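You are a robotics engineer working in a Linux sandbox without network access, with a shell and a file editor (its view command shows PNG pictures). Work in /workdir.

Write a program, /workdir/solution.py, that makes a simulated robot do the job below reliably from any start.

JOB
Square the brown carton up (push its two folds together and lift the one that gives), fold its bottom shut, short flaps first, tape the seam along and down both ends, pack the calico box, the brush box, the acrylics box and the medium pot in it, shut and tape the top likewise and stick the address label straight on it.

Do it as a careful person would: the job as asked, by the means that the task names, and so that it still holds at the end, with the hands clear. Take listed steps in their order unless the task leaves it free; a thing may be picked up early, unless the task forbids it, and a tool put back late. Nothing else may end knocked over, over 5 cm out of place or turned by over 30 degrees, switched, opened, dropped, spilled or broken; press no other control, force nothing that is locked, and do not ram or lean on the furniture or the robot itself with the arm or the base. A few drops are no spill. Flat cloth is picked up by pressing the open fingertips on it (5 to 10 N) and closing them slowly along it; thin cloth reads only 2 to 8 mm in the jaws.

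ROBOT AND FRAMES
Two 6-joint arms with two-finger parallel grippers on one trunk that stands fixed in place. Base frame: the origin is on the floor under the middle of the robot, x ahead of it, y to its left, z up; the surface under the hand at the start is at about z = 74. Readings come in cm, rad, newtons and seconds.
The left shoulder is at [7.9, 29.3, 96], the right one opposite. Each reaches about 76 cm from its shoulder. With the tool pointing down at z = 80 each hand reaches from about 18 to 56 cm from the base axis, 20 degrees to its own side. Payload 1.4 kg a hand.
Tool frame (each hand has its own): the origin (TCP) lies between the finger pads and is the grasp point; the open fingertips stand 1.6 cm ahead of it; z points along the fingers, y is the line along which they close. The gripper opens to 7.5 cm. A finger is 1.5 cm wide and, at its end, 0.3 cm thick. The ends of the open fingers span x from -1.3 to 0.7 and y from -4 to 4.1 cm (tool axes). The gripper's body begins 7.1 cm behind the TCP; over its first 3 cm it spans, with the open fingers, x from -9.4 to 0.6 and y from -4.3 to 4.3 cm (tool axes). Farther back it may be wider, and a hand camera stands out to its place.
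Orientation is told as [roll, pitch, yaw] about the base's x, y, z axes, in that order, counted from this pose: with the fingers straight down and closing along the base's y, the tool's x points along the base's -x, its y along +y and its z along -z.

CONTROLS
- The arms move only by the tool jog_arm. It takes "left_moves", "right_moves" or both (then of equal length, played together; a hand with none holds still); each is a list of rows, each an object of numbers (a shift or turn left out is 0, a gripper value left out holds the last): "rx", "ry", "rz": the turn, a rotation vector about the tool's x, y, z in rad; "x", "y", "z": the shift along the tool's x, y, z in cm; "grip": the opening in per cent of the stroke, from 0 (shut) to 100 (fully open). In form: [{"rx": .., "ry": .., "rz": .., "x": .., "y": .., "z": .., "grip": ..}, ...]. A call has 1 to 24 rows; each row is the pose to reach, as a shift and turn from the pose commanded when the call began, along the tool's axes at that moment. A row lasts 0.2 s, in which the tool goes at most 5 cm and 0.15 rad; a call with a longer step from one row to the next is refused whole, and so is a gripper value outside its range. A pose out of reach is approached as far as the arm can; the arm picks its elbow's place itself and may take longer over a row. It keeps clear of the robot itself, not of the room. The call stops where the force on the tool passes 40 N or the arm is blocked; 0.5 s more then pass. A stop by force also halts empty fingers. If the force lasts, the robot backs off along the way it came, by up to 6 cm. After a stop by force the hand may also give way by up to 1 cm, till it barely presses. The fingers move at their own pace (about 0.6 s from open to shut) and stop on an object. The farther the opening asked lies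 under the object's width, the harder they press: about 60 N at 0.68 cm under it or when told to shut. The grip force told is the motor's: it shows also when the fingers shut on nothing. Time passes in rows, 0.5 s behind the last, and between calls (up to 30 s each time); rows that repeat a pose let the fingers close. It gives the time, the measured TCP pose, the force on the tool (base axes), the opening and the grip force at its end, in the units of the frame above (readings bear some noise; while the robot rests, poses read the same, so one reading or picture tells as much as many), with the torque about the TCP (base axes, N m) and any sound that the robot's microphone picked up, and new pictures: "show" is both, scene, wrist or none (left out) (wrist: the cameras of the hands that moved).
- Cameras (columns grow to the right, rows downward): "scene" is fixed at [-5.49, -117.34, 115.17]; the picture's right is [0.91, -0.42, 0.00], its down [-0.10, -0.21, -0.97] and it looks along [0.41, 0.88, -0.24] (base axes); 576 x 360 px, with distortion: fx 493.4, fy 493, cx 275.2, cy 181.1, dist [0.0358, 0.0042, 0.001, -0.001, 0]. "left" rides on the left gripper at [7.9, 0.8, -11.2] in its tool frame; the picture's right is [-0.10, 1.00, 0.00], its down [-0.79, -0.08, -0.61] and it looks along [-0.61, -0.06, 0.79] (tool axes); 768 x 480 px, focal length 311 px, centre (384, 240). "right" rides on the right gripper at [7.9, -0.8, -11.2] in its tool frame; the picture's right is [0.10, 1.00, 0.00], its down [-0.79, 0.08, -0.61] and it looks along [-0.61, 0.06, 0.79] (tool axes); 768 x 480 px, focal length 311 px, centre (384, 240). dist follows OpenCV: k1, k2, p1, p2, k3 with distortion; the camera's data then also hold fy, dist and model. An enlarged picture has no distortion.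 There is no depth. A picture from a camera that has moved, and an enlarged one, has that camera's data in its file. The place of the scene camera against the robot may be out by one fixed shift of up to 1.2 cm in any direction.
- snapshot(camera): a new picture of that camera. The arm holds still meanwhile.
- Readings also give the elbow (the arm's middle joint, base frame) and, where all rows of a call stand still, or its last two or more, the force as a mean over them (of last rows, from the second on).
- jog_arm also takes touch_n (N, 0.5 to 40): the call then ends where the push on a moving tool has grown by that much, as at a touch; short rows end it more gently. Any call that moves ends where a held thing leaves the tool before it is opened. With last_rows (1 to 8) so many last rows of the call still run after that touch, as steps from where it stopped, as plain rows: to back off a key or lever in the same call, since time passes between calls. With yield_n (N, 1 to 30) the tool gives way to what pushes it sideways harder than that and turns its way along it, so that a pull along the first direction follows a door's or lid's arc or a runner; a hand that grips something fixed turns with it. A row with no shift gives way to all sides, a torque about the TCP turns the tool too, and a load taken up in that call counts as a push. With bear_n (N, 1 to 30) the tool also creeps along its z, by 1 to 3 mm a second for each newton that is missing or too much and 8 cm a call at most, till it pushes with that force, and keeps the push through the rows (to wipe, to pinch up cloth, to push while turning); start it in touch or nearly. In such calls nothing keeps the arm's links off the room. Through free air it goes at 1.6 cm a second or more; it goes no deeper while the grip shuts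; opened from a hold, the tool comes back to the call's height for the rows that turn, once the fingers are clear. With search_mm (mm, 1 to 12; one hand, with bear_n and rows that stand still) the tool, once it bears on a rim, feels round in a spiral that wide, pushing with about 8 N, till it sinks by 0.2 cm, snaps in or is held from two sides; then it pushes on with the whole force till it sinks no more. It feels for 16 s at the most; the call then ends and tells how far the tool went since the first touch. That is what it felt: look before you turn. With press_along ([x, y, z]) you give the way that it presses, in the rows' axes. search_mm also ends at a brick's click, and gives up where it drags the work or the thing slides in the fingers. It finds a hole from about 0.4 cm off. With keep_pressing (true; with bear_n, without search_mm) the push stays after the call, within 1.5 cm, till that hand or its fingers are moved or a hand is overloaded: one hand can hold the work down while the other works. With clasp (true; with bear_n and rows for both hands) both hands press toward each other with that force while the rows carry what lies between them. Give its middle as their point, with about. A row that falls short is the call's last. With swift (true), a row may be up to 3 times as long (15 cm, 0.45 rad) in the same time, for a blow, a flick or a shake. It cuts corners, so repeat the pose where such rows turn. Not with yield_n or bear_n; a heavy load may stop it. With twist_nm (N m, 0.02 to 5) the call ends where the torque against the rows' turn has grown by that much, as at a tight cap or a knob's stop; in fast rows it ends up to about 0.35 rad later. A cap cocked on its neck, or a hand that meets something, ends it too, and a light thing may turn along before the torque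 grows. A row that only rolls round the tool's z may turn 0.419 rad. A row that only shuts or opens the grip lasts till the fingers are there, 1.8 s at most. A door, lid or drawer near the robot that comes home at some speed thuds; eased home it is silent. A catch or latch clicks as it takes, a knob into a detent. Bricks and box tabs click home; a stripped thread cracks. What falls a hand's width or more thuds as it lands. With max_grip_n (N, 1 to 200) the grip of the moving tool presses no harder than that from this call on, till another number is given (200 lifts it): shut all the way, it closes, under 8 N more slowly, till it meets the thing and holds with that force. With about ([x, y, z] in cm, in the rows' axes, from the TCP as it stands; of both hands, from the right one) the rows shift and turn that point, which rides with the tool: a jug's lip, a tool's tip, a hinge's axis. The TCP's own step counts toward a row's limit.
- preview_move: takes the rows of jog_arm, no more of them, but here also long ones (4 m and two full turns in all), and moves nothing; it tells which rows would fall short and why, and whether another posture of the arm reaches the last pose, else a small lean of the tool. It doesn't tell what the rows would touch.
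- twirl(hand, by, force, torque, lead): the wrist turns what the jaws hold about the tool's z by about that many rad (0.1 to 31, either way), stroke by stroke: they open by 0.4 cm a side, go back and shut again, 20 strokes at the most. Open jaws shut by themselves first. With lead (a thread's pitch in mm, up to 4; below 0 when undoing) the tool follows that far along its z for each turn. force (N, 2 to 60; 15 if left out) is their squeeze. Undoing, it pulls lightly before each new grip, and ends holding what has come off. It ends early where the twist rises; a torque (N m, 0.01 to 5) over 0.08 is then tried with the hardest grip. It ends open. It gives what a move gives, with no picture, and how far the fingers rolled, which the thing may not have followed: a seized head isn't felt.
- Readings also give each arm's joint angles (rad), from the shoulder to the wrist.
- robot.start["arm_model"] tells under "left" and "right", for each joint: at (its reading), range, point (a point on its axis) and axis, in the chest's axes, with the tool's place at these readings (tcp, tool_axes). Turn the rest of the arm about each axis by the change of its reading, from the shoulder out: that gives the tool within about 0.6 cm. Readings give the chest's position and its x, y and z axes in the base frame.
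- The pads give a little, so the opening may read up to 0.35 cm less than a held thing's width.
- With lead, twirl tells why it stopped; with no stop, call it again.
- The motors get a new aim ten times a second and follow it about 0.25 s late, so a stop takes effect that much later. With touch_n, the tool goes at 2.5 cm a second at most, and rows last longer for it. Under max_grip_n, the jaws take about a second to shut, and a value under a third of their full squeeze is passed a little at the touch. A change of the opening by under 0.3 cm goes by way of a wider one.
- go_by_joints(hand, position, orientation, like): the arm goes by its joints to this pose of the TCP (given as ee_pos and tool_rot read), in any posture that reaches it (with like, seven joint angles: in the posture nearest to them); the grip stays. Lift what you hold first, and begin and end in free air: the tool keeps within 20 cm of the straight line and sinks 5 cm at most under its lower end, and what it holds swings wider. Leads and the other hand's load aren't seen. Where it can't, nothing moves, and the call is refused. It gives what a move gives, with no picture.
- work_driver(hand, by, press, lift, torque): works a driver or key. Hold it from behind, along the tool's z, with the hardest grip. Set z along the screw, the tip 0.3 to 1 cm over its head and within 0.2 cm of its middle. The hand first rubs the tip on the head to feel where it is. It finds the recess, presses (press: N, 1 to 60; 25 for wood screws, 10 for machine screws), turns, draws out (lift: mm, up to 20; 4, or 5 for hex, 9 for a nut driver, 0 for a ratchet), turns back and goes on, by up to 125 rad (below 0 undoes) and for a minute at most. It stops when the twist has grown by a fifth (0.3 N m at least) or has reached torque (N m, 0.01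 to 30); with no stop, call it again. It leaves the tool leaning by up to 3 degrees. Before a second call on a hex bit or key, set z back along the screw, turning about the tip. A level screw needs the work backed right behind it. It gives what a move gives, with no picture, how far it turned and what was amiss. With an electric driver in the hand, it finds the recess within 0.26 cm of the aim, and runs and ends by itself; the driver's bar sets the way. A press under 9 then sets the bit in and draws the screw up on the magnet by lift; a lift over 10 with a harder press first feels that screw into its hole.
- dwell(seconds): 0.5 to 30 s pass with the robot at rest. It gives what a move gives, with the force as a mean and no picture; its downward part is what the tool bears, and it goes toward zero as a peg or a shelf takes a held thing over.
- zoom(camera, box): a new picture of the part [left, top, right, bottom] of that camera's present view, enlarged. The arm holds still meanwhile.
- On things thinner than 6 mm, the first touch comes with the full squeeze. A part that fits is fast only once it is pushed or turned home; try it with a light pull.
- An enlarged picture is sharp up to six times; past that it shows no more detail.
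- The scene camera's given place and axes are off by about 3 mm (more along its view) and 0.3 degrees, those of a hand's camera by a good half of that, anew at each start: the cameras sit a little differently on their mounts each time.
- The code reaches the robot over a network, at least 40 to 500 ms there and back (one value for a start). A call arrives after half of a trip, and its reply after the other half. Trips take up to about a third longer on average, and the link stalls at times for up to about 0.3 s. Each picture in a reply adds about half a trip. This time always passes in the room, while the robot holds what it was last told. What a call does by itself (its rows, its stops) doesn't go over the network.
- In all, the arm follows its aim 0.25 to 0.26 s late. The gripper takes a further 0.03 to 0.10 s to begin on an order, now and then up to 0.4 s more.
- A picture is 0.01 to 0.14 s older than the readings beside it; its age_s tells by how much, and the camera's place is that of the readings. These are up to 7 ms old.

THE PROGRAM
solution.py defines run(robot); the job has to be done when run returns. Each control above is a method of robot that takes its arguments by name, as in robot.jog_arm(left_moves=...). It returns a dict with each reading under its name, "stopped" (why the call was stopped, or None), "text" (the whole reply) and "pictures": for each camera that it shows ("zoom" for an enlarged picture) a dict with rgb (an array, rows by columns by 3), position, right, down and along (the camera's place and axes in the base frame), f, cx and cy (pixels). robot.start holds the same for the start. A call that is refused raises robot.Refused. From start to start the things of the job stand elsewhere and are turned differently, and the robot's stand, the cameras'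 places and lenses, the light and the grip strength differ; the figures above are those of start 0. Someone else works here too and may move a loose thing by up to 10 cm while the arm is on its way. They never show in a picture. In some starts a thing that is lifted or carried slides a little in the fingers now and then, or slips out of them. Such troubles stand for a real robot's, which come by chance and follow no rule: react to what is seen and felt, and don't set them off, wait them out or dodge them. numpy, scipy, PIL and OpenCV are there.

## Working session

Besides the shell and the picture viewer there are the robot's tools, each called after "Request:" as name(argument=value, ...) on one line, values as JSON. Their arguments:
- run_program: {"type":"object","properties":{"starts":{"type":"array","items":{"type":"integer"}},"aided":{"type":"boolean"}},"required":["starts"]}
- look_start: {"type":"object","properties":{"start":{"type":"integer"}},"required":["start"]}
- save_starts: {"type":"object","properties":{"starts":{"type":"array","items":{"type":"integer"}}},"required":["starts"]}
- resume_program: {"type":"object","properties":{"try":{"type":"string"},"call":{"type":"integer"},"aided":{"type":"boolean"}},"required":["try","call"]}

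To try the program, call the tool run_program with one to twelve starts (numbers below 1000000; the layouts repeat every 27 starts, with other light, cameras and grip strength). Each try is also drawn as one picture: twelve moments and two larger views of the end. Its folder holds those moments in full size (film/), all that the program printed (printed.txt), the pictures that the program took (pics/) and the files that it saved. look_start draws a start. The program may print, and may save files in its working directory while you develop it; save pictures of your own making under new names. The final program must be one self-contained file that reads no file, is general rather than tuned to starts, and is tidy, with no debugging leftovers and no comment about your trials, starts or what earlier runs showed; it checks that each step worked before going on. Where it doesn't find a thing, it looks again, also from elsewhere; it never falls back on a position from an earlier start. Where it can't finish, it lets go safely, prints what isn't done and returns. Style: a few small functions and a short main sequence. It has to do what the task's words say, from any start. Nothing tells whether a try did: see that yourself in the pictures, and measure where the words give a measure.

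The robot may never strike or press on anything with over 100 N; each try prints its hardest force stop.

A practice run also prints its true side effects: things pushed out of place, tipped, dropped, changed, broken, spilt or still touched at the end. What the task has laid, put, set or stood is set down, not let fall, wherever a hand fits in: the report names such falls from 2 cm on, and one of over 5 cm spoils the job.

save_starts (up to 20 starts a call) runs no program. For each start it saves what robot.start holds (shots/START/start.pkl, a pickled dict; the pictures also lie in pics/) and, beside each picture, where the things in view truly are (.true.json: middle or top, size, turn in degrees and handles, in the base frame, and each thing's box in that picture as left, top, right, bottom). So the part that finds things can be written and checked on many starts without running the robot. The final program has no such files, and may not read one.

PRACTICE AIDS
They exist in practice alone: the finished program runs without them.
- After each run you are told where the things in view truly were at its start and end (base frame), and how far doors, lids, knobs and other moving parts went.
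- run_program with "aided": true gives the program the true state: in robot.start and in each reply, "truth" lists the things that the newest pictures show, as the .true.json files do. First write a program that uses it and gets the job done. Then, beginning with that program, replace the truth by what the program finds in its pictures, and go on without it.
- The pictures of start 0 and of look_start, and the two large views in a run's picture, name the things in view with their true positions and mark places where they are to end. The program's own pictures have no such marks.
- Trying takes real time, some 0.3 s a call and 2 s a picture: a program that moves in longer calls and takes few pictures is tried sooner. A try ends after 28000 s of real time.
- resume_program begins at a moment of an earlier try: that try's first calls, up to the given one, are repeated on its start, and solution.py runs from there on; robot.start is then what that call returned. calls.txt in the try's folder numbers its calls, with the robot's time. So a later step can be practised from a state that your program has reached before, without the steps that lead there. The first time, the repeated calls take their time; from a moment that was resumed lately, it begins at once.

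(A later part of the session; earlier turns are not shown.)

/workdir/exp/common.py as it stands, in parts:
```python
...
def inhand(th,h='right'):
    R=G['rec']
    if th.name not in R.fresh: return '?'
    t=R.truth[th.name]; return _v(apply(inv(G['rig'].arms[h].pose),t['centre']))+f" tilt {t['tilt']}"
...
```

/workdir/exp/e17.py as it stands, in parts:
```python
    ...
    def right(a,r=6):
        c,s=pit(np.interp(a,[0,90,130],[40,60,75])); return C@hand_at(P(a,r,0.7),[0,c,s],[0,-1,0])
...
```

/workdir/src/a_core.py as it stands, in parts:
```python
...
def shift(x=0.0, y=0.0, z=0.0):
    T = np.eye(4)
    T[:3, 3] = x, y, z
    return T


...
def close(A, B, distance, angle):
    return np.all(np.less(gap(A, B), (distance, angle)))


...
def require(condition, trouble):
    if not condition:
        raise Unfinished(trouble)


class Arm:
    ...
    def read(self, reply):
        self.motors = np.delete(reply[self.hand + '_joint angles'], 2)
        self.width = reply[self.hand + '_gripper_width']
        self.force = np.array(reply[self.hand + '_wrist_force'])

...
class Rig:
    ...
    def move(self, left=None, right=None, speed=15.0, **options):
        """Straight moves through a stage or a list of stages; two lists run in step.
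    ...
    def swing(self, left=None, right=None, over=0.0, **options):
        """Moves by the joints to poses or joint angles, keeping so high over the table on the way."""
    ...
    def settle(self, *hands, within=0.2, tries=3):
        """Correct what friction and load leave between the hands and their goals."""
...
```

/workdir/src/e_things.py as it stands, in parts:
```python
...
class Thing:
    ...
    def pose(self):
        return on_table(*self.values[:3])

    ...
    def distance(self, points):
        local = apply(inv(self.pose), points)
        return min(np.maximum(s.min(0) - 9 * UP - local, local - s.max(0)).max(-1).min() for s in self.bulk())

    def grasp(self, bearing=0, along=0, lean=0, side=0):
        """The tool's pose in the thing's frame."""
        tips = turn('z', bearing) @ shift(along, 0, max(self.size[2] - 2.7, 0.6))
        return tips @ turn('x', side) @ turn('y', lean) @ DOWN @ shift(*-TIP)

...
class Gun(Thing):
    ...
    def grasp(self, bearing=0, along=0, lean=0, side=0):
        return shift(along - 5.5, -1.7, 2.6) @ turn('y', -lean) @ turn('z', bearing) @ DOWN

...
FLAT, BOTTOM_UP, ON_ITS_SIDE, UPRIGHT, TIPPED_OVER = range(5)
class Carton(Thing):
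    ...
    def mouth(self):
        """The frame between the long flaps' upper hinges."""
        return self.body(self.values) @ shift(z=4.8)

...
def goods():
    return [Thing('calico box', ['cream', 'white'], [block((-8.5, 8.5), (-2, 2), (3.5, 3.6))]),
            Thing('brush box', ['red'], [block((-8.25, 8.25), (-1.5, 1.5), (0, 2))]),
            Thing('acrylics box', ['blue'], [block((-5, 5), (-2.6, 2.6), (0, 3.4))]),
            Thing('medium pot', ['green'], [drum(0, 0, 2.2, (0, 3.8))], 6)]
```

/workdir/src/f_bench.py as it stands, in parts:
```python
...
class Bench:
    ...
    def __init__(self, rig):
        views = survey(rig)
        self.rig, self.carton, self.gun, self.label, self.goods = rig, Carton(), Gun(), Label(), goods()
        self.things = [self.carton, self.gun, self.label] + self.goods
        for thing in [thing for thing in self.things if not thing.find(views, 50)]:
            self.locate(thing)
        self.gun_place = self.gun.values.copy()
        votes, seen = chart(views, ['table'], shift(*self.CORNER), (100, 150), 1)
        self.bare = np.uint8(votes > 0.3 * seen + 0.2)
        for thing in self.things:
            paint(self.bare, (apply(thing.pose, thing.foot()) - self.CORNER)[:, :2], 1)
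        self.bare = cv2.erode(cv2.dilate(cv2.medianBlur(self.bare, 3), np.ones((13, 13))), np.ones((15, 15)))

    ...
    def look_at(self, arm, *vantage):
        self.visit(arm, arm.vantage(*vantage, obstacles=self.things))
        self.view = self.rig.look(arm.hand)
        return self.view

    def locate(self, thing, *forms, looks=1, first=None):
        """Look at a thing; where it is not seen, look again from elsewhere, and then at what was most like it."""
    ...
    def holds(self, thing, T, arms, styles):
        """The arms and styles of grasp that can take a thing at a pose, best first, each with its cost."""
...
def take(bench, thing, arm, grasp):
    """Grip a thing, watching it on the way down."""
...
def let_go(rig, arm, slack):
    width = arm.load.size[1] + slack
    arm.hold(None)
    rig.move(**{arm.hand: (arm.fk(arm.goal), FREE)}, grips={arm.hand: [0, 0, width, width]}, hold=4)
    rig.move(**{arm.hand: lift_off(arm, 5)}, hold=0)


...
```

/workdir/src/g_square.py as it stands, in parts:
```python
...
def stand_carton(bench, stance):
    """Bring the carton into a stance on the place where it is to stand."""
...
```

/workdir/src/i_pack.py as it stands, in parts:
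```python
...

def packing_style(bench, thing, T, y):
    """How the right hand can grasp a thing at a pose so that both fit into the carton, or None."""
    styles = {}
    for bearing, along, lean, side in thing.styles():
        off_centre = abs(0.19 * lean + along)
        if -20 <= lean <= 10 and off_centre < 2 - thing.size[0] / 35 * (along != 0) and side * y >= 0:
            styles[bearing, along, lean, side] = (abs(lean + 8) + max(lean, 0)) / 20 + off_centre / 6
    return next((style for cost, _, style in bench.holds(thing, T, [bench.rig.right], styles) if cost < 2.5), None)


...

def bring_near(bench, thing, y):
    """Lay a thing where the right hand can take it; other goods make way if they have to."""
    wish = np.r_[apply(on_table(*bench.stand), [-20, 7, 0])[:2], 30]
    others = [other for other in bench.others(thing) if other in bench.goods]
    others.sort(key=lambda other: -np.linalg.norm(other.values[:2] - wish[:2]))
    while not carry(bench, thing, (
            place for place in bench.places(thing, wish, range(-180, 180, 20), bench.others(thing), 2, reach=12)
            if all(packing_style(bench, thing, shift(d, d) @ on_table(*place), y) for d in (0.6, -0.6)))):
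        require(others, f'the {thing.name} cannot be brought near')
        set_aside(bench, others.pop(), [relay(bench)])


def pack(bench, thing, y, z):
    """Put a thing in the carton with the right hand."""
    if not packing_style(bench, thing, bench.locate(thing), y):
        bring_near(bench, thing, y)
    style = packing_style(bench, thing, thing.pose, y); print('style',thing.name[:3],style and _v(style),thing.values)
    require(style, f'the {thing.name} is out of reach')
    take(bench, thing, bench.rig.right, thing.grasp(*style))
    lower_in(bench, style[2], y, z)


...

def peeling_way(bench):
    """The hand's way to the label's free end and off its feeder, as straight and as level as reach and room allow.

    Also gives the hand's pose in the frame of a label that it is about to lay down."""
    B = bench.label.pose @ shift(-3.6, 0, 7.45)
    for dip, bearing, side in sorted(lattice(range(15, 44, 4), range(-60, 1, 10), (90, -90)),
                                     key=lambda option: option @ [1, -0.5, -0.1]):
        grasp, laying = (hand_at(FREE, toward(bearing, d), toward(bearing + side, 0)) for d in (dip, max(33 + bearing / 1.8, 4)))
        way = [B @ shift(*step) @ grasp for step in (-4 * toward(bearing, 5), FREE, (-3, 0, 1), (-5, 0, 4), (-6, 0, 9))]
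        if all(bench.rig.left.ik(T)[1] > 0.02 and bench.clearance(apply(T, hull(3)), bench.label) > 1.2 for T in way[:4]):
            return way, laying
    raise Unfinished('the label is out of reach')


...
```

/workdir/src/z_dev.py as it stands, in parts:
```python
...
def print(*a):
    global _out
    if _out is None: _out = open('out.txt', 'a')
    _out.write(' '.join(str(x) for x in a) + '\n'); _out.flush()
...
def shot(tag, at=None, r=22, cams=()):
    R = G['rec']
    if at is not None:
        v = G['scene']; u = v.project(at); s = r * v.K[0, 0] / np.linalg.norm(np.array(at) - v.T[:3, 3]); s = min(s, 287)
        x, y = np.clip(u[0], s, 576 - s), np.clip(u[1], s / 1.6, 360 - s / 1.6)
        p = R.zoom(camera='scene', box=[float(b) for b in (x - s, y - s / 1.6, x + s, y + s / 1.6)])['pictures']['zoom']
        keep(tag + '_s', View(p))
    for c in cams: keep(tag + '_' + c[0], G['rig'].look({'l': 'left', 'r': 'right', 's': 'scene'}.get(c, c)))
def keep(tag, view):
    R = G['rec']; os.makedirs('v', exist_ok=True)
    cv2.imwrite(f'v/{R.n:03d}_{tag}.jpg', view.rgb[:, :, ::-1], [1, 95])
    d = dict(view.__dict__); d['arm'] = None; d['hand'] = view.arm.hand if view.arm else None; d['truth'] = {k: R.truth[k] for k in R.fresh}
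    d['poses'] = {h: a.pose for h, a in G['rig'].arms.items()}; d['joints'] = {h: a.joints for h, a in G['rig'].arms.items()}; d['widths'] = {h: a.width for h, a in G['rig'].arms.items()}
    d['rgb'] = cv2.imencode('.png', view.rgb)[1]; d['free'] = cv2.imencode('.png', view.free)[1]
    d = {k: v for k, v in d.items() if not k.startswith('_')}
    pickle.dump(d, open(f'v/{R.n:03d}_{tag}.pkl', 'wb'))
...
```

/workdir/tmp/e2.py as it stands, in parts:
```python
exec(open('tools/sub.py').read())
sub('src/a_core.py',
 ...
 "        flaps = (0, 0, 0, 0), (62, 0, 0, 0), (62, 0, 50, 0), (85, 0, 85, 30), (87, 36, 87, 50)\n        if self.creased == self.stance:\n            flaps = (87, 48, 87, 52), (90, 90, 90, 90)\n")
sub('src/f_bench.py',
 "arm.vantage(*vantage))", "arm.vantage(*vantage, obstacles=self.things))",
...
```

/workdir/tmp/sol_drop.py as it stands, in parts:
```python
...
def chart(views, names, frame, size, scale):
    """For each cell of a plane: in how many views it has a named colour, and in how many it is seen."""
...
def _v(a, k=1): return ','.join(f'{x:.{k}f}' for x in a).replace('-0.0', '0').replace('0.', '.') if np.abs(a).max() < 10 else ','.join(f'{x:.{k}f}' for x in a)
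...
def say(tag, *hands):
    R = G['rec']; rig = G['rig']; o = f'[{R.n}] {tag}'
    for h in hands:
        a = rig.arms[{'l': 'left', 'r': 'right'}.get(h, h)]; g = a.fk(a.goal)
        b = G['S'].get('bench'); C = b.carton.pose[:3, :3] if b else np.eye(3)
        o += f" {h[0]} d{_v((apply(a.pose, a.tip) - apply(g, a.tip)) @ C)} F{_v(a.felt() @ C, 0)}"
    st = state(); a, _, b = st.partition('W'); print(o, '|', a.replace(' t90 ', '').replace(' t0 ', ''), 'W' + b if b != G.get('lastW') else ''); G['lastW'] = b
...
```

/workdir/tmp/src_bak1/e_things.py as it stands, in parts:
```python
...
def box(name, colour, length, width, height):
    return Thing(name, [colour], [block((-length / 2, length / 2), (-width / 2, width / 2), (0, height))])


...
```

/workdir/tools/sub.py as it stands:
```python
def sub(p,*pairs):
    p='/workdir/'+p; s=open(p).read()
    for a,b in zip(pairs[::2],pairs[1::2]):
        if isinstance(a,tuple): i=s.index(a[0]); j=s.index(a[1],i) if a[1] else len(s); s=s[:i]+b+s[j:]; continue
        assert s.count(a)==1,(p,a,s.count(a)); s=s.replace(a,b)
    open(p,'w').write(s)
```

View /workdir/tmp/m.png

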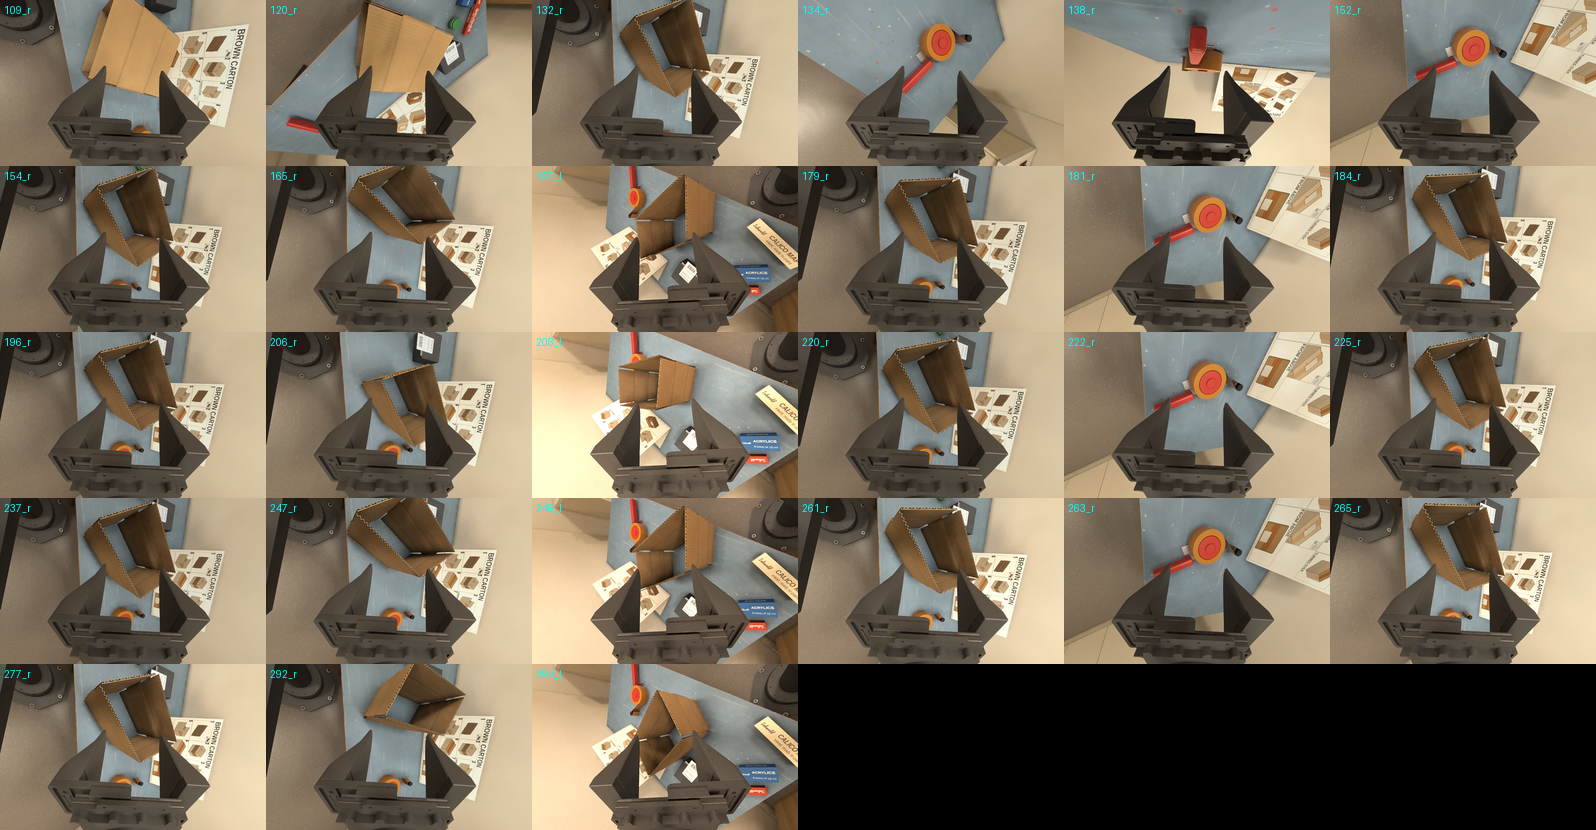

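```bash
cd /workdir && python3 - <<'E'
exec(open('tools/sub.py').read())
s=open('src/i_pack.py').read()
a=s.index('def packing_style'); b=s.index('def bring_near')
s=s[:a]+'''BERTHS = (-3.6, 1.0, -9), (-3.8, 4.45, -12), (3.2, 0.95, 11), (3.2, 4.15, 9)   # side, height and the hand's tilt


def packing_style(bench, thing, T, y):
    """How the right hand can grasp a thing at a pose so that it hangs level and both fit into the carton, or None."""
    length, _, height = thing.size
    styles = {(bearing, along, lean, side): abs(lean + 3) / 20 + abs(along) / 8
              for bearing, along, lean, side in thing.styles()
              if -20 <= lean <= 10 and side * y >= 0 and abs(along) < 1.5 * height
              and abs(0.19 * lean + along) < 2 - length / 35 * (along != 0)}
    return next((style for cost, _, style in bench.holds(thing, T, [bench.rig.right], styles) if cost < 2.7), None)


def lower_in(bench, lean, y, z, tilt):
    """Set the held thing down in the carton, so far from its middle and so high."""
    rig, carton, arm, thing = bench.rig, bench.carton, bench.rig.right, bench.rig.right.load

    def inside(y, z):
        return carton.pose @ shift(0, y, z) @ thing.grasp(0, -0.19 * lean, lean, tilt)
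    rig.swing(right=inside(y / 2, 20), over=20)
    require(close(carton.pose, bench.locate(carton), 3, 8), 'the carton is no longer where it was'); print('inhand',thing.name[:3],lean,inhand(thing))
    rig.move(right=inside(y / 2, 18.5), speed=6)
    rig.settle('right', tries=1)
    rig.move(right=[inside(y / 2, 7), inside(y, 6.3), inside(y, z - 0.2)], speed=9); say('in','r')
    require(arm.pose[2, 3] < inside(y, 9.4 - thing.size[2])[2, 3], f'the {thing.name} does not go in')
    bench.lowered, thing.values[:2] = thing, arm.pose[:2, 3]
    let_go(rig, arm, 1)
    rig.move(right=[inside(y / 2, 10), inside(y / 2, 18)]); say('out'); shot('out',cams='r')


def by_carton(bench, thing):
    """Whether a thing was last known in or over the carton."""
    return bench.carton.distance([thing.pose[:3, 3]]) < 0


def fell_in(bench, thing):
    """Whether a thing that was last known over the open carton is nowhere on the table, and its colour shows inside."""
    with contextlib.suppress(Unfinished):
        bench.locate(thing)
    if not by_carton(bench, thing):
        return False
    view = bench.look_at(bench.rig.right, bench.carton.mouth[:3, 3], 26); keep('inside',view)
    return chart([view], thing.colours, bench.carton.pose @ shift(-10, -6.5, 4), (20, 13), 2)[0].sum() > 20


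'''+s[b:]
a=s.index('def pack(bench'); b=s.index('def peeling_way')
s=s[:a]+'''def pack(bench, thing, berth):
    """Put a thing in the carton with the right hand."""
    if not packing_style(bench, thing, bench.locate(thing), berth[0]):
        bring_near(bench, thing, berth[0])
    style = packing_style(bench, thing, thing.pose, berth[0]); print('style',thing.name[:3],style and _v(style),thing.values)
    require(style, f'the {thing.name} is out of reach')
    take(bench, thing, bench.rig.right, thing.grasp(*style))
    lower_in(bench, style[2], *berth)
    bench.locate(bench.carton)
    require(by_carton(bench, thing), f'the {thing.name} is not in the carton')
    bench.things.remove(thing)


def pack_goods(bench):
    """Pack the goods in two stacks: the brush box on the calico box, the pot on the acrylics box."""
    for thing in bench.goods[::-1]:
        if thing in bench.things and (thing is bench.lowered and by_carton(bench, thing) or fell_in(bench, thing)):
            bench.things.remove(thing)
    for thing, berth in zip(bench.goods, BERTHS):
        if thing in bench.things:
            stand_carton(bench, UPRIGHT)
            pack(bench, thing, berth)


'''+s[b:]
open('src/i_pack.py','w').write(s)
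sub('src/f_bench.py',"        self.gun_place = self.gun.values.copy()\n","        self.gun_place, self.lowered = self.gun.values.copy(), None\n")
E
cat exp/common.py | head -70; sed -n '/^class Carton/,$p' src/e_things.py; ./go bottom
```

```text
def TR(k): return G['rec'].truth[k]
def flat_frame():
    # origin: on the table under the front wall's middle; x away from the robot, y to the left
    t=TR('front bottom flap'); c=np.array(TR('brown carton')['centre']); p=np.array(TR('back wall')['pivot'])
    y=unit((c-p)*[1,1,0]); return pose([c[0],c[1],74],np.c_[np.cross(y,[0,0,1]),y,[0,0,1]])
def tipF(arm,F,own=TIP): return apply(inv(F)@arm.pose,own).round(2).tolist()
def cam_at(arm,eye,target):
    best=None
    for a in range(0,360,20):
        z=unit(np.subtract(target,eye)); x=unit(np.cross(z,[np.cos(np.radians(a)),np.sin(np.radians(a)),0]))
        T=pose(eye,np.c_[x,np.cross(z,x),z])@turn('x',-24)@inv(arm.camera); q,room=arm.ik(T)
        low=apply(T,[[0,4,1.6],[0,-4,1.6],[-9.4,5,-7],[-9.4,-5,-7]])
        if low[:,2].min()<82: room-=5
        if best is None or room>best[0]: best=room,T
    print('room',best[0]); return best[1]
def zoomw(tag,arm,at,s=112):
    v=View(G['start']['pictures'][arm.hand],arm); u=v.project(at); u=np.clip(u,[s,s/1.6],[768-s,480-s/1.6])
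    p=G['rec'].zoom(camera=arm.hand,box=[float(b) for b in (u[0]-s,u[1]-s/1.6,u[0]+s,u[1]+s/1.6)])['pictures']['zoom']; keep(tag,View(p,arm))
def spit(c,psi): return shift(*c)@turn('z',psi)@turn('y',90)   # z along the axis, x down
def truthK(end='bottom'):
    T=G['rec'].truth; R=G['rec']
    p={k:np.array(T[f'{k} {end} flap']['pivot']) for k in('left','right','front','back')}; stale=[k for k in p if f'{k} {end} flap' not in R.fresh]
    if stale: print('stale',stale)
    c=(p['left']+p['right'])/2; h=wrap(heading(p['right']-p['left'])+45,180)-45; print('C',c,round(h)); return shift(*c[:2],74)@turn('z',h)
dirn=lambda h,p:(turn('z',h)@turn('y',p))[:3,0]
def onflap(a,r,o): s,c=np.sin(np.radians(a)),np.cos(np.radians(a)); return -r*s+o*c, r*c+o*s
ROLLER=np.array([14.15,-5.05,2.75])
def gunC(x,z,th,y=0): return shift(x,y,z)@turn('y',-th)@pose([0,0,0],np.array([[0,0,-1],[1,0,0],[0,-1,0]]).T)@shift(*-ROLLER)
def gun_truth(): t=TR('red tape gun'); return shift(*t['centre'][:2],74)@turn('z',t['yaw'])
def others():
    R=G['rec']
    for k in R.fresh:
        if 'tape' in k: print('   ',k,{a:b for a,b in R.truth[k].items() if a not in('name','box')})
def roller(C,held):
    R=G['rig'].right; T=inv(C)@R.pose@held; p=apply(T,ROLLER); x=T[:3,0]; z=T[:3,2]
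    return f'roller {p} th {np.degrees(np.arctan2(x[0],-x[2])):.0f} axis yaw {np.degrees(np.arcsin(z[0])):.0f} tilt {np.degrees(np.arcsin(z[2])):.0f} felt {R.felt()@C[:3,:3]}'
def inhand(th,h='right'):
    R=G['rec']
    if th.name not in R.fresh: return '?'
    t=R.truth[th.name]; return _v(apply(inv(G['rig'].arms[h].pose),t['centre']))+f" tilt {t['tilt']}"
def rest_of_close(bench):
    take_gun(bench); run_tape(bench); put_down(bench, bench.rig.right, bench.gun.values); require(taped(bench), 'tape')
def steps(rig,S,upto='end'):
    names=['cal','room','square','bottom','over','pack','top','label','back','end']; F=[None,*JOB.values(),put_gun_back,lambda b:b.travel(**PARK)]
    at=G.get('from')
    if at is None: S['bench']=Bench(rig); checkpoint('cal'); at='cal'
    b=S['bench']
    if 'site' in b.__dict__: b.stands=choose_stands(b)
    b.carton.__dict__.setdefault('jammed',False); b.carton.__dict__.setdefault('creased',{'fold1':1,'bottom':1,'fold3':3,'top':3,'label':3}.get(at))
    b.gun.__init__(b.gun.values)
    if at in('fold1','fold3'):
        i=names.index({'fold1':'bottom','fold3':'top'}[at]); todo=[rest_of_close]; F[i]=lambda b,f=F[i]:(todo.pop() if todo else f)(b)
    at={'stand1':'square','fold1':'square','stand3':'pack','fold3':'pack'}.get(at,at)
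    for i in range(names.index(at)+1,names.index(upto)+1):
        if not persevere(b,F[i]): return print('GAVE UP',names[i])
        checkpoint(names[i])
class Carton(Thing):
    """The carton: x, y and bearing of its middle, then its form: the angles of its walls and four flaps, its stance.

    Its x runs along its length, away from the left arm. The four flaps are the bottom's till that is turned down."""

    def __init__(self):
        self.name, self.colours = 'carton', ['card', 'tape']
        self.jammed = False   # whether a short flap has met a long one
        self.creased = None   # the stance in which all four flaps have been bent in
        self.values = np.r_[45.0, -20.0, -90.0, 2.0, np.zeros(4), FLAT]

    @property
    def flaps(self):
        return self.values[4:8]

    @property
    def stance(self):
        return round(self.values[8])

    @property
    def mouth(self):
        """The frame between the long flaps' upper hinges."""
        return self.body(self.values) @ shift(z=4.8)

    def body(self, values):
        """The frame in the middle of the walls, with its z toward the four flaps."""
        stance = round(values[8])
        height = {BOTTOM_UP: 12.4, UPRIGHT: 5.15}.get(stance, 0.35 + 7.5 * np.sin(np.radians(values[3])))
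        return on_table(*values[:3]) @ shift(z=height) @ turn('x', (90, 0, 90, 0, -90)[stance])

    def axle(self, offset):
        """A level frame along its length, so far off the middle of its walls."""
        return pose(self.body(self.values)[:3, 3], self.pose[:3, :3]) @ shift(*offset)

    def form_in(self, stance):
        """Its form once it is turned into a stance."""
        if self.stance in (FLAT, stance):
            return *self.values[3:8], stance
        return 90, *[90 * (stance == BOTTOM_UP)] * 4, stance

    def forms(self):
        """The forms that it may have after a mishap."""
        if self.stance == FLAT:
            return [(walls, 0, 0, 0, 0, FLAT) for walls in (2, 25, 50, 75, 105)]
        flaps = (0, 0, 0, 0), (62, 0, 0, 0), (62, 0, 50, 0), (85, 0, 85, 30), (87, 36, 87, 50)
        if self.creased == self.stance:
            flaps = (87, 48, 87, 52), (90, 90, 90, 90)
        return [(self.values[3], *angles, self.stance) for angles in flaps if self.stance % 2]

    def shape(self, values):
        across, solids, others = 7.5 * toward(values[3], 0), [], 90 * (round(values[8]) > BOTTOM_UP)
        for side, middle in enumerate(([11, 0, 0], across, [-11, 0, 0], -across)):
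            half, rim, bearing = (11, 4.8, 90 * side) if side % 2 else (7.5, 4.45, values[3] + 90 * side - 90)
            wall = self.body(values) @ shift(*middle) @ turn('z', bearing)
            solids.append(apply(wall, block((0, 0.35), (-half, half), (-rim, rim))))
            for end, angle in ((0, values[4 + side]), (180, others)):
                hinge = wall @ turn('x', end) @ shift(z=rim) @ turn('y', -angle)
                solids.append(apply(hinge, block((0, 0.35), (0.3 - half, half - 0.3), (0, 7.5))))
        return solids

    def bulk(self):
        length, width = np.abs(7.5 * toward(self.values[3], 0)[:2]) + (11.35, 0.35)
        if self.stance % 2 == 0:
            return [block((-length, length), (-12.3, 12.3), (0, 2 * width))]
        top = self.mouth[2, 3] - TABLE + max(7.5 * np.cos(np.radians(self.flaps)).max(), 0.35)
        return [block((-length, length), (-width, width), (0, top))]

    def find(self, views, reach, forms=()):
        """Search round its last place, in its last form and in others."""
        doubt = (3, 8) if self.stance % 2 else (8, 0.1)
        spread = np.r_[1.5, 1.5, 6, np.repeat(doubt, (1, 4)), 0.1]
        bearings, fits = self.values[2] + np.arange(-3, 3.1, 0.4) * min(reach, 15), []
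        for form in (self.values[3:], *forms):
            parts = np.array(self.shape(np.r_[0, 0, 0, form])) - TABLE * UP
            place = spot(views if form[0] < 12 else views[-1:], self.colours, [(parts[..., 2].mean(), parts)],
                         self.values, reach, bearings)
            for blur in (1.8, 0.9):
                fits.append(fit(views[-4:], self.colours, self.shape, np.r_[place, form], spread, blur))
                place = fits[-1][0][:3]
        return self.accept(fits)


def goods():
    return [Thing('calico box', ['cream', 'white'], [block((-8.5, 8.5), (-2, 2), (3.5, 3.6))]),
            Thing('brush box', ['red'], [block((-8.25, 8.25), (-1.5, 1.5), (0, 2))]),
            Thing('acrylics box', ['blue'], [block((-5, 5), (-2.6, 2.6), (0, 3.4))]),
            Thing('medium pot', ['green'], [drum(0, 0, 2.2, (0, 3.8))], 6)]
21:38:06
```

Request:
run_program(starts=[183], aided=true)

```text
start 183: the program ran to its end; ended at 1101 s after 437 calls; force stops 0; side effects: none; picture: runs/124_start183/film.png
truly, at the start (base frame, cm): calico box middle [48.5, -4.5, 75.8], turned 14.0 degrees; brown carton inside top [51.6, -24.9, 81.8], turned -101.0 degrees; brush box middle [38.9, -0.8, 75.0], turned 51.0 degrees; acrylics box middle [40.0, 19.8, 75.7], turned 151.0 degrees; medium pot middle [49.1, 13.1, 75.9], turned 107.0 degrees; address label middle [58.5, 6.9, 81.5], turned -76.0 degrees; brown carton left bottom flap middle [48.3, -20.6, 74.8], turned to 0.0 degrees (shut 90.0, open 0.0); brown carton front bottom flap middle [47.2, -24.0, 74.2], turned to 0.0 degrees (shut 90.0, open 0.0); brown carton back bottom flap middle [44.3, -38.7, 75.1], turned to 0.0 degrees (shut 90.0, open 0.0); brown carton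 left wall middle [56.4, -22.2, 74.8], turned to 2.0 degrees (shut 90.0, open 0.0); brown carton right bottom flap middle [44.0, -42.2, 74.4], turned to -0.0 degrees (shut 90.0, open 0.0); brown carton back wall middle [52.8, -40.4, 75.1], turned to 178.0 degrees (shut 90.0, open 0.0); label feeder middle [62.1, 7.8, 77.7], turned -76.0 degrees; brown carton right wall middle [52.1, -43.9, 74.4], turned to 2.0 degrees (shut 90.0, open 0.0); brown carton left top flap middle [64.5, -23.8, 74.8], turned to 0.0 degrees (shut 90.0, open 0.0); brown carton front top flap middle [64.2, -27.3, 74.2], turned to 0.0 degrees (shut 90.0, open 0.0)
truly, at the end (base frame, cm): brown carton middle [39.5, -19.0, 86.4], turned -44.0 degrees; calico box middle [28.6, 14.3, 75.8], turned 89.0 degrees; brown carton inside top [44.8, -13.4, 90.6], turned -44.0 degrees; brush box middle [49.9, 22.1, 75.0], turned -27.0 degrees; acrylics box middle [40.0, 19.8, 75.7], turned 151.0 degrees; medium pot middle [49.1, 13.1, 75.9], turned 107.0 degrees; address label middle [58.5, 6.9, 81.5], turned -76.0 degrees; used round brush middle [24.1, 46.7, 84.1], turned -45.0 degrees; used flat brush middle [25.1, 47.0, 84.6], turned -45.0 degrees; used filbert brush middle [25.2, 48.2, 83.6], turned -45.0 degrees; brown carton front bottom flap middle [41.6, -16.8, 93.5], turned to 52.5 degrees (shut 90.0, open 0.0); brown brush pot middle [23.3, 48.8, 80.2], turned -45.0 degrees; brown carton right bottom flap middle [50.2, -18.5, 91.0], turned to 87.8 degrees (shut 90.0, open 0.0); brown carton front top flap middle [39.5, -19.0, 77.8], turned to 0.8 degrees (shut 90.0, open 0.0); brown carton left bottom flap middle [39.5, -8.5, 91.0], turned to 87.8 degrees (shut 90.0, open 0.0); brown carton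 right wall middle [53.0, -21.2, 86.4], turned to 89.1 degrees (shut 90.0, open 0.0)
truly, parts that move: brown carton left bottom flap turns from 90 (shut) to 0 (open) degrees: 0 at the start, -2.4 to 113.6 on the way, 87.8 at the end; brown carton front bottom flap turns from 90 (shut) to 0 (open) degrees: 0 at the start, -0.1 to 90.3 on the way, 52.5 at the end; brown carton back bottom flap turns from 90 (shut) to 0 (open) degrees: 0 at the start, 0 to 90.3 on the way, 74.8 at the end; brown carton left wall turns from 90 (shut) to 0 (open) degrees: 2 at the start, 2 to 135 on the way, 89 at the end; brown carton right bottom flap turns from 90 (shut) to 0 (open) degrees: -0 at the start, -0 to 112.5 on the way, 87.8 at the end; brown carton back wall turns from 90 (shut) to 0 (open) degrees: 178 at the start, 45 to 178 on the way, 91 at the end; brown carton right wall turns from 90 (shut) to 0 (open) degrees: 2 at the start, 2 to 135 on the way, 89.1 at the end; brown carton left top flap turns from 90 (shut) to 0 (open) degrees: 0 at the start, 0 to 0 on the way, 0 at the end
```

```bash
cd /workdir; ./ms 124 150; grep -n "##" runs/124_start183/out.txt | head -8; head -12 runs/124_start183/out.txt | cut -c1-200; ./lg 124:183 140 260 150 | head -90
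```

```text
## runs/124_start183
Mishap: the brush box is no longer where it was.
   at [47] make_room>set_aside>carry>take
   [93] !! stopped in row 10 (left hand): blocked
   (+5)
tape 30,36,32,38,64,60,53,51,51,45,24,49,13,13,1,2,2
Mishap: the tape does not cover the seam and both ends.
   at [254] close_carton
tape 29,39,29,40,67,63,63,57,48,46,16,38,12,13,1,1,1
Mishap: the flaps are not held shut.
   at [284] close_carton>bar_long_flaps>held_shut
tape 30,41,23,26,55,50,56,43,51,44,31,40,16,16,4,1,1
Mishap: the flaps are not held shut.
   at [315] close_carton>bar_long_flaps>held_shut
tape 33,39,28,36,43,42,54,20,29,30,32,33,19,18,1,1,3
Mishap: the flaps are not held shut.
   at [358] close_carton>bar_long_flaps>held_shut
tape 34,39,25,31,43,37,45,26,32,33,25,36,20,16,2,2,1
Mishap: the flaps are not held shut.
   at [389] close_carton>bar_long_flaps>held_shut
tape 35,39,27,34,47,42,45,36,39,36,36,41,22,19,1,2,1
Mishap: the flaps are not held shut.
   at [432] close_carton>bar_long_flaps>held_shut
GAVE UP bottom
end 437 calls 1101 s real 1310 cpu 134
== checkpoint cal at call 21, 31 s, real 38
[23] find calico  s0.95 48.6,-4.3,12.8  err .1,.2,-1.2 
[25] find calico  s0.95 48.2,-4.4,14.2  err -.3,.1,.2 
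[29] find calico  s0.95 48.6,-4.4,13.9  err .1,.1,-.1 
[39] find calico  s0.94 28.7,14.0,88.2  err .1,-.3,-.8 
[41] find brush   s0.93 38.7,-0.4,51.4  err -.2,.4,.4 
[43] find brush   s0.91 38.6,-0.8,49.6  err -.3,.0,-1.4 
[47] find brush   s0.43 43.9,-5.6,62.1  err 2.2,4.4,15.1 
Mishap: the brush box is no longer where it was.
   at [47] make_room>set_aside>carry>take
[55] find carton  s0.96 54.1,-33.2,-101.1,1.0   
[57] find brush   s0.91 41.5,-9.8,47.1  err -.2,.2,.1 
[140] find tape g  s0.84 56.7,-50.6,42.5  err -.2,.2,.5
[142] find carton  s0.92 45.1,-14.3,-40.8,91.1 2,1,4,1 err -.4,.1,.6,.3 91 F 1 0 2 0
== checkpoint stand1 at call 142, 346 s, real 350
[146] far l d-.2,.2,-.5 F-5,1,5 r d-1.0,-.2,-.3 F1,-1,-2 | C-.1,.2 y0 W90 F 112 0 1 0
[149] back l d.0,.3,-.4 F-3,1,3 r d.2,-.3,-.5 F-0,0,1 | C.1,.8 y1 W87 F 60 -0 1 0
[150] near l d0,.2,-.3 F1,-0,-3 r d.5,.1,-.5 F-1,-0,2 | C.4,.9 y1 W88 F 59 -0 99 0
[152] both l d-.1,.1,-.4 F1,-0,-4 r d-.2,-.4,-1.4 F0,-0,-0 | C.4,.9 y1 W88 F 108 -0 100 0
[153] fork l d-.3,1.2,-1.7 F-2,-1,-2 | C.2,.9 y-0 W87 F 108 -0 114 0
[154] roll 0.41 l d0,.2,.2 F-2,1,-2 r d-.2,-.2,-1.4 F0,-1,-0 | C.3,1.8 y-4 W92 F 112 -0 105 56
[155] tip l d-.2,-.2,-.6 F-2,1,2 | C.5,1.7 y-5 W91 F 107 -0 81 26
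[156] off l d.4,.1,.5 F-4,1,1 | C.5,1.7 y-5
[157] free | C.8,2.0 y-5 W91 F 86 -0 81 25
[159] find carton  s0.94 46.9,-13.3,-45.3,90.8 86,1,71,26 err -.1,.0,.0,-.2 91 F 86 -0 81 25
[162] pinch 0.31 l d.1,-.1,-.5 F-2,1,1 | C.1,.3 y0 t91  W91 F 86 -0 81 26
[163] 77 l d.0,.1,-.2 F0,-0,-4 r d-.1,-.1,.1 F-0,0,-0 | C.2,1.2 y1 W90 F 89 -0 89 77
[165] open l d-.1,-.3,-.7 F-2,1,2 | C.1,.6 y0 W90 F 86 -0 85 36
[166] off l d.3,-.5,.4 F-9,3,4 | C.1,.6 y0
[168] find carton  s0.91 46.4,-14.6,-41.5,90.2 87,1,79,37 err .2,.1,.3,.0 90 F 86 -0 85 36
[171] pinch 0.31 l d.1,.1,-.9 F-5,-0,3 | C-.1,.4 y-0 W90 F 86 2 85 36
[174] first l d.2,0,-.7 F-7,0,-1 r d.2,1.5,-.2 F0,-2,-6 | C-.1,.3 y0 W90 F 90 2 90 90
[175] 77 l d.1,.2,-.2 F-1,-1,-1 r d.2,.9,-.2 F-0,-1,-7 | C-.1,-.2 y0 W90 F 90 77 90 90
[177] open l d.0,.1,-.9 F-4,-1,2 | C-.1,-.2 y0 W90 F 90 38 90 90
[178] off l d.5,.6,.4 F-3,-1,1 | C-.1,-.2 y0
[183] find carton  s0.86 46.0,-14.7,-42.0,91.2 92,37,92,92 err -.2,-.1,-.9,.9 90 F 90 38 90 90
   tip 5.9,-1.2,.1
[186] 52 l d.1,-.6,-.5 F-1,1,-3 | C.1,.1 y1 W90 F 90 59 90 90
[187] 90 l d.2,.1,.1 F1,-0,-7 r d.2,.7,-.3 F-0,-1,-6 | C.1,0 y1 W90 F 90 88 90 90
[192] find carton  s0.69 46.1,-14.6,-42.0,90.2 97,91,102,91 err .0,.2,-.8,.0 90 F 90 88 90 90
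   tip 1.0,-2.3,.2
== checkpoint fold1 at call 192, 478 s, real 523
[194] find tape g  s0.86 56.7,-50.7,42.4
[196] find tape g  s0.88 56.9,-51.2,41.5  err .0,-.4,-.5
[202] find tape g  s0.75 56.9,-51.2,43.2  err -.2,-.3,1.2
[205] 14.5,-5.0,8.0 r d-.6,-.3,-1.2 F-0,-1,2 | C.1,-.1 y1 W90 F 90 89 90 90
[206] 12.6,-5.0,5.0 r d.1,-.5,-1.2 F-1,-0,1 | C.1,-.1 y1
[207] 12.7,-5.0,5.0,-5.0,0.0 r d-.1,-.2,-1.2 F-5,-1,2 | C.1,-.1 y1
[208] 12.7,-4.3,5.0,-5.0,0.0 r d-.1,-.3,-1.3 F-5,-1,2 | C.1,-.1 y1
[209] 12.7,-3.9,5.0,-5.0,0.0 r d-.1,-.2,-1.3 F-5,-1,2 | C.1,-.1 y1
[210] 12.6,-0.8,5.0,-5.0,0.0 r d0,-.3,-1.3 F-5,-1,2 | C.1,-.1 y1 <rip>
[211] 12.6,-0.0,5.0,-5.0,0.0 r d0,-.2,-.9 F-5,-0,1 | C.1,-.1 y1 <rip>
[212] 12.6,2.4,2.0 r d-.4,-.3,-.7 F-0,-0,1 | C.1,-.1 y1 W90 F 90 88 90 90
[213] 8.9,2.3,.0,.0,.0 r d.3,.2,-.5 F-0,-0,2 | C.1,-.1 y1
[214] 8.7,2.6,.0,.0,.0 r d-.1,.2,-.8 F-0,-1,2 | C.1,-.1 y1
[215] 9.0,1.0,.0 r d-.2,.8,.8 F0,0,-1 | C.1,-.1 y1 W90 F 90 89 90 90
[216] 8.8,1.8,.0,-.3,-7.0 r d-.3,.3,-.1 F-1,-0,-7 | C.1,-.1 y1 W90 F 90 90 90 90
[217] 5.7,1.7,10.0,-0.5,-7.0 r d.5,.3,-.1 F-1,-0,-6 | C.1,-.1 y1
[218] 5.4,1.7,10.0,-0.5,-7.0 r d1.3,.2,-.1 F-1,-0,-5 | C.1,-.1 y1
[219] 4.8,1.7,10.0,-0.5,-7.0 r d1.0,.3,0 F-1,-0,-6 | C.1,-.1 y1
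[221] -2.0,1.7,25.0,-0.8,-7.5 r d.5,.0,-.1 F-1,-0,-6 | C.1,.4 y1 W90 F 90 90 90 53 <snap>
[222] -7.5,1.6,38.0,-0.8,-7.5 r d.6,.1,0 F-1,0,-7 | C.0,.4 y1
[223] -7.9,1.6,38.0,-0.8,-7.5 r d.9,.1,-.1 F-2,-1,-6 | C.0,.4 y1
[224] -8.2,1.6,38.0,-0.8,-7.5 r d1.1,.1,-.1 F-3,-2,-6 | C.0,.4 y1
[225] -9.6,1.5,42.0,-0.8,-7.5 r d.9,.0,0 F-2,-1,-6 | C.0,.4 y1
[226] -10.1,1.5,42.0,-0.8,-7.5 r d1.1,0,0 F-3,-2,-6 | C.0,.4 y1
[227] -10.5,1.5,42.0,-0.8,-7.5 r d.8,.0,0 F-3,-1,-7 | C.0,.4 y1
[228] -13.5,1.4,47.0 r d-.1,0,-.8 F-2,-1,2 | C.8,.6 y-0 W90 F 87 52 87 52
   [230] !! stopped in row 4 (left hand): blocked (hand on something outside)
[230] brace l d.3,.2,.4 F-0,1,2 | C1.7,-2.1 y0 W90 F 88 58 87 52
[231] brace l d.3,.3,.2 F-3,-0,-12 | C1.7,-2.1 y0 W90 F 88 58 88 52
[232] -13.8,-2.0,47.0,0.0,0.0 r d-.2,.2,-.1 F-1,-1,-0 | C1.7,-2.1 y0
[233] -12.5,-2.2,47.0 r d-.2,.4,.2 F-1,-0,-0 | C1.7,-2.1 y0
[234] -12.7,-1.7,47.0,6.0,0.0 r d1.1,-.3,.3 F2,-3,2 | C1.7,-2.1 y0
[235] -11.6,-5.6,47.0,6.0,0.0 r d.0,.3,.1 F5,0,-2 | C1.7,-2.1 y0
[237] -14.0,-5.0,28.0 r d-.7,.6,.4 F-0,0,-1 | C1.8,-2.1 y1 W90 F 89 73 89 52
[240] 20.0,3.0,10.0 r d.7,-.3,-.2 F-1,1,-1 | C1.4,-2.3 y2 W90 F 87 52 ? 52
[248] find carton  s0.84 45.7,-17.5,-41.0,89.1 97,91,106,77 err .1,-.2,-.5,-.8 90 F 87 52 87 52
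tape 30,36,32,38,64,60,53,51,51,45,24,49,13,13,1,2,2
[254] find carton  s0.77 45.4,-17.4,-40.4,89.3 89,54,87,51 err -.2,-.1,.0,-.6 90 F 87 52 87 52
Mishap: the tape does not cover the seam and both ends.
   at [254] close_carton
```

```bash
cd /workdir && sed -n '/^class Roller/,/^def taped/p' src/h_close.py | sed 's/; \(say\|shot\|print\)(.*//'; grep -n "22[0-3]\]" runs/124_start183/out.txt | cut -c1-160;  ./pm 124:183 200 275 3 530; ./lg 118:156 195 250 130 | grep -n "<" | head
```

```text
class Roller:
    """Leads the roller of the held tape gun: x runs along the seam, z is the height over it."""

    def __init__(self, bench):
        self.rig, self.arm, self.grasp = bench.rig, bench.rig.right, bench.rig.right.grasp
        self.K = bench.carton.mouth @ shift(0, 0.3, 0.35)   # the gun's weight bends the wrist aside
        self.arm.tip = apply(inv(self.grasp), Gun.ROLLER)

    @property
    def place(self):
        return apply(inv(self.K) @ self.arm.pose, self.arm.tip)[::2]

    def stage(self, x, z, tilt, push_x=0.0, push_z=0.0):
        away = np.interp(x, [-12.3, -10.5], [8, 0])   # from the left elbow
        T = self.K @ shift(x, 0, z) @ turn('x', 90 + away) @ turn('z', tilt - 90) @ shift(*-Gun.ROLLER)
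        return T @ self.grasp, self.K[:3, :3] @ [push_x, 0, push_z]

    def roll(self, *steps, braced=False, speed=3, hold=0):
        """Take the roller through steps; a bracing left hand pushes back."""
        way = [self.stage(*step) for step in steps]
        self.rig.move(self.rig.left.bracing(way) if braced else None, way, speed=speed, hold=hold)
        return self.place

    def roll_to(self, x, z, tilt, push_x=0.0, push_z=0.0, **options):
        """Bring the roller to a place, making up for the soft arm's lag; pressed on, it does not roll back."""
        aim, pressed = np.array([x, z], float), np.abs([push_x, push_z]) > 1
        ahead = aim - self.place
        for _ in range(4):
            lag = (x, z) - self.roll((*aim, tilt, push_x, push_z), hold=1, **options)
            require(np.abs(lag).max() < 2.2, 'the tape gun ran off the carton')
            lag *= ~pressed & ((lag * ahead > 0) | ~pressed.any())
            if np.abs(lag).max() < 0.5:
                break
            aim += 0.6 * lag
        return self.place

    def raising_way(self):
        """The way that turns the gun from lying to upright, with its nose just over the table."""
        def held(x, y, bearing, pitch):
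            T = self.K @ shift(x, y) @ turn('z', bearing) @ turn('y', pitch) @ shift(-3.7, -1, -2.9)
            return shift(z=TABLE + 3 - apply(T, [15.4, 0, 0])[2]) @ T @ self.grasp
        return [held(*step) for step in ((27, -16, 110, 26), (24, -17, 135, 42), (23, -18, 160, 53),
                                         (23, -17, 210, 62), (24, -10, 255, 74), (25, -1, 270, 82))]

    def up_far_end(self):
        self.roll((17, -5, 10), (14.5, -5, 8), speed=10)
        self.roll((12.6, -5, 5))
        wall = self.roll_to(12.7, -5, 5, -5, braced=True)[0]
        self.roll_to(wall, -0.8, 5, -5, braced=True)
        self.roll((wall, -0.8, 5), (wall, 2.4, 2), braced=True)
        self.K = self.K @ shift(wall - 12.65)

    def along_seam(self):
        self.roll_to(8.9, 2.3, 0)
        x, top = self.roll((9, 1, 0), hold=2)
        top = self.roll((x, top, 0, -0.3, -7), hold=2)[1]
        top = self.roll_to(5.7, top, 10, -0.5, -7)[1]
        self.rig.move(lift_off(self.rig.left, 4) + [self.K @ edge_at([0, 9, 3], -68, 33)])
        for x, tilt in ((-2, 25), (-7.5, 38), (-9.6, 42)):
            top = self.roll_to(x, top, tilt, -0.8, -7.5, speed=4)[1]
        return top

    def brace(self):
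        """Pin the carton with the left hand against the roller's push, as hard as the arm allows."""
        T = self.K @ edge_at([1, 4.5, 0], -62, 37)
        self.rig.move([shift(z=2) @ T, T, (T, -8 * UP)], speed=8, hold=0)
        for press in (11.5, 10.5, 9.5, 8.5):
            self.rig.move((T, self.K[:3, :3] @ [-0.24 * press, 0, -press]), speed=8)
            if not self.rig.reply['stopped']:
                break

    def down_near_end(self, top):
        self.roll((*self.place, 42), (-11.5, top + 0.3, 45), (-13.5, top, 47))
        self.brace()
        self.roll_to(-13.8, -2, 47)
        wall = self.roll((-12.5, -2.2, 47), hold=2)[0]
        wall = self.roll_to(wall, -1.7, 47, 6)[0]
        self.roll_to(wall, -5.6, 47, 6)
        self.roll((wall, -5.3, 47, 2), (wall - 0.4, -5.3, 28, 2), (wall - 2.4, -5, 28), speed=4)


def run_tape(bench):
    """Roll the tape up the far end, along the seam and down the near end, and cut it there."""
    rig, arm, roller = bench.rig, bench.rig.right, Roller(bench)
    raising = roller.raising_way()
    rig.move(right=lift_off(arm, 3.5) + raising, speed=12, hold=0)
    with contextlib.suppress(Unfinished):
        roller.up_far_end()
        roller.down_near_end(roller.along_seam())
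    x, z = roller.place
    rig.move(lift_off(rig.left, 5), [(arm.pose, FREE), roller.stage(1.08 * x, 6, 20 - 0.7 * x)], speed=10)
    bench.travel(PARK['left'])
    roller.roll((17, 6, 25), (20, 3, 10), speed=18)
    rig.move(right=raising[::-1] + [shift(z=5) @ bench.gun.pose @ roller.grasp], speed=12, hold=0)
    require(arm.load, 'the tape gun slipped out of the fingers')


def taped(bench):
87:   [221] !! heard: snap
88:[221] -2.0,1.7,25.0,-0.8,-7.5 r d.5,.0,-.1 F-1,-0,-6 | C.1,.4 y1 W90 F 90 90 90 53
89:[222] -7.5,1.6,38.0,-0.8,-7.5 r d.6,.1,0 F-1,0,-7 | C.0,.4 y1 
90:[223] -7.9,1.6,38.0,-0.8,-7.5 r d.9,.1,-.1 F-2,-1,-6 | C.0,.4 y1 
1:[195] 8.7,1.3,.0,-.3,-7.0 r d0,.1,-.2 F-1,-0,-7 | C-.1,-.1 y1 W91 F 90 90 90 90 <rip>
2:[196] 5.7,1.1,10.0,-0.5,-7.0 r d1.0,0,.1 F-1,0,-7 | C-.1,-.1 y1 <rip>
4:[198] 4.6,1.1,10.0,-0.5,-7.0 r d1.1,-.1,.0 F-1,-0,-6 | C-.1,-.1 y1 <rip>
5:[200] -2.0,1.1,25.0,-0.8,-7.5 r d.5,-.2,.2 F-1,-0,-6 | C-.1,.2 y1 <rip, rip>
7:[202] -7.5,1.3,38.0,-0.8,-7.5 r d.8,0,.1 F-2,-1,-6 | C-.1,.3 y1 <rip, rip>
9:[204] -9.6,1.4,42.0,-0.8,-7.5 r d.6,0,.0 F-1,-1,-7 | C-.1,.3 y1 <rip>
17:[213] -13.3,-1.7,47.0,6.0,0.0 r d1.3,-1.1,-.5 F3,-2,1 | C1.0,.1 y4 <rip>
18:[214] -12.0,-5.6,47.0,6.0,0.0 r d1.4,-1.2,0 F5,1,-1 | C2.4,.2 y6 <rip>
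20:[219] 24.0,4.0,10.0 r d1.0,-.6,-.6 F-1,0,0 | C2.5,.2 y5 W91 F 90 90 ? 90 <snap>
```

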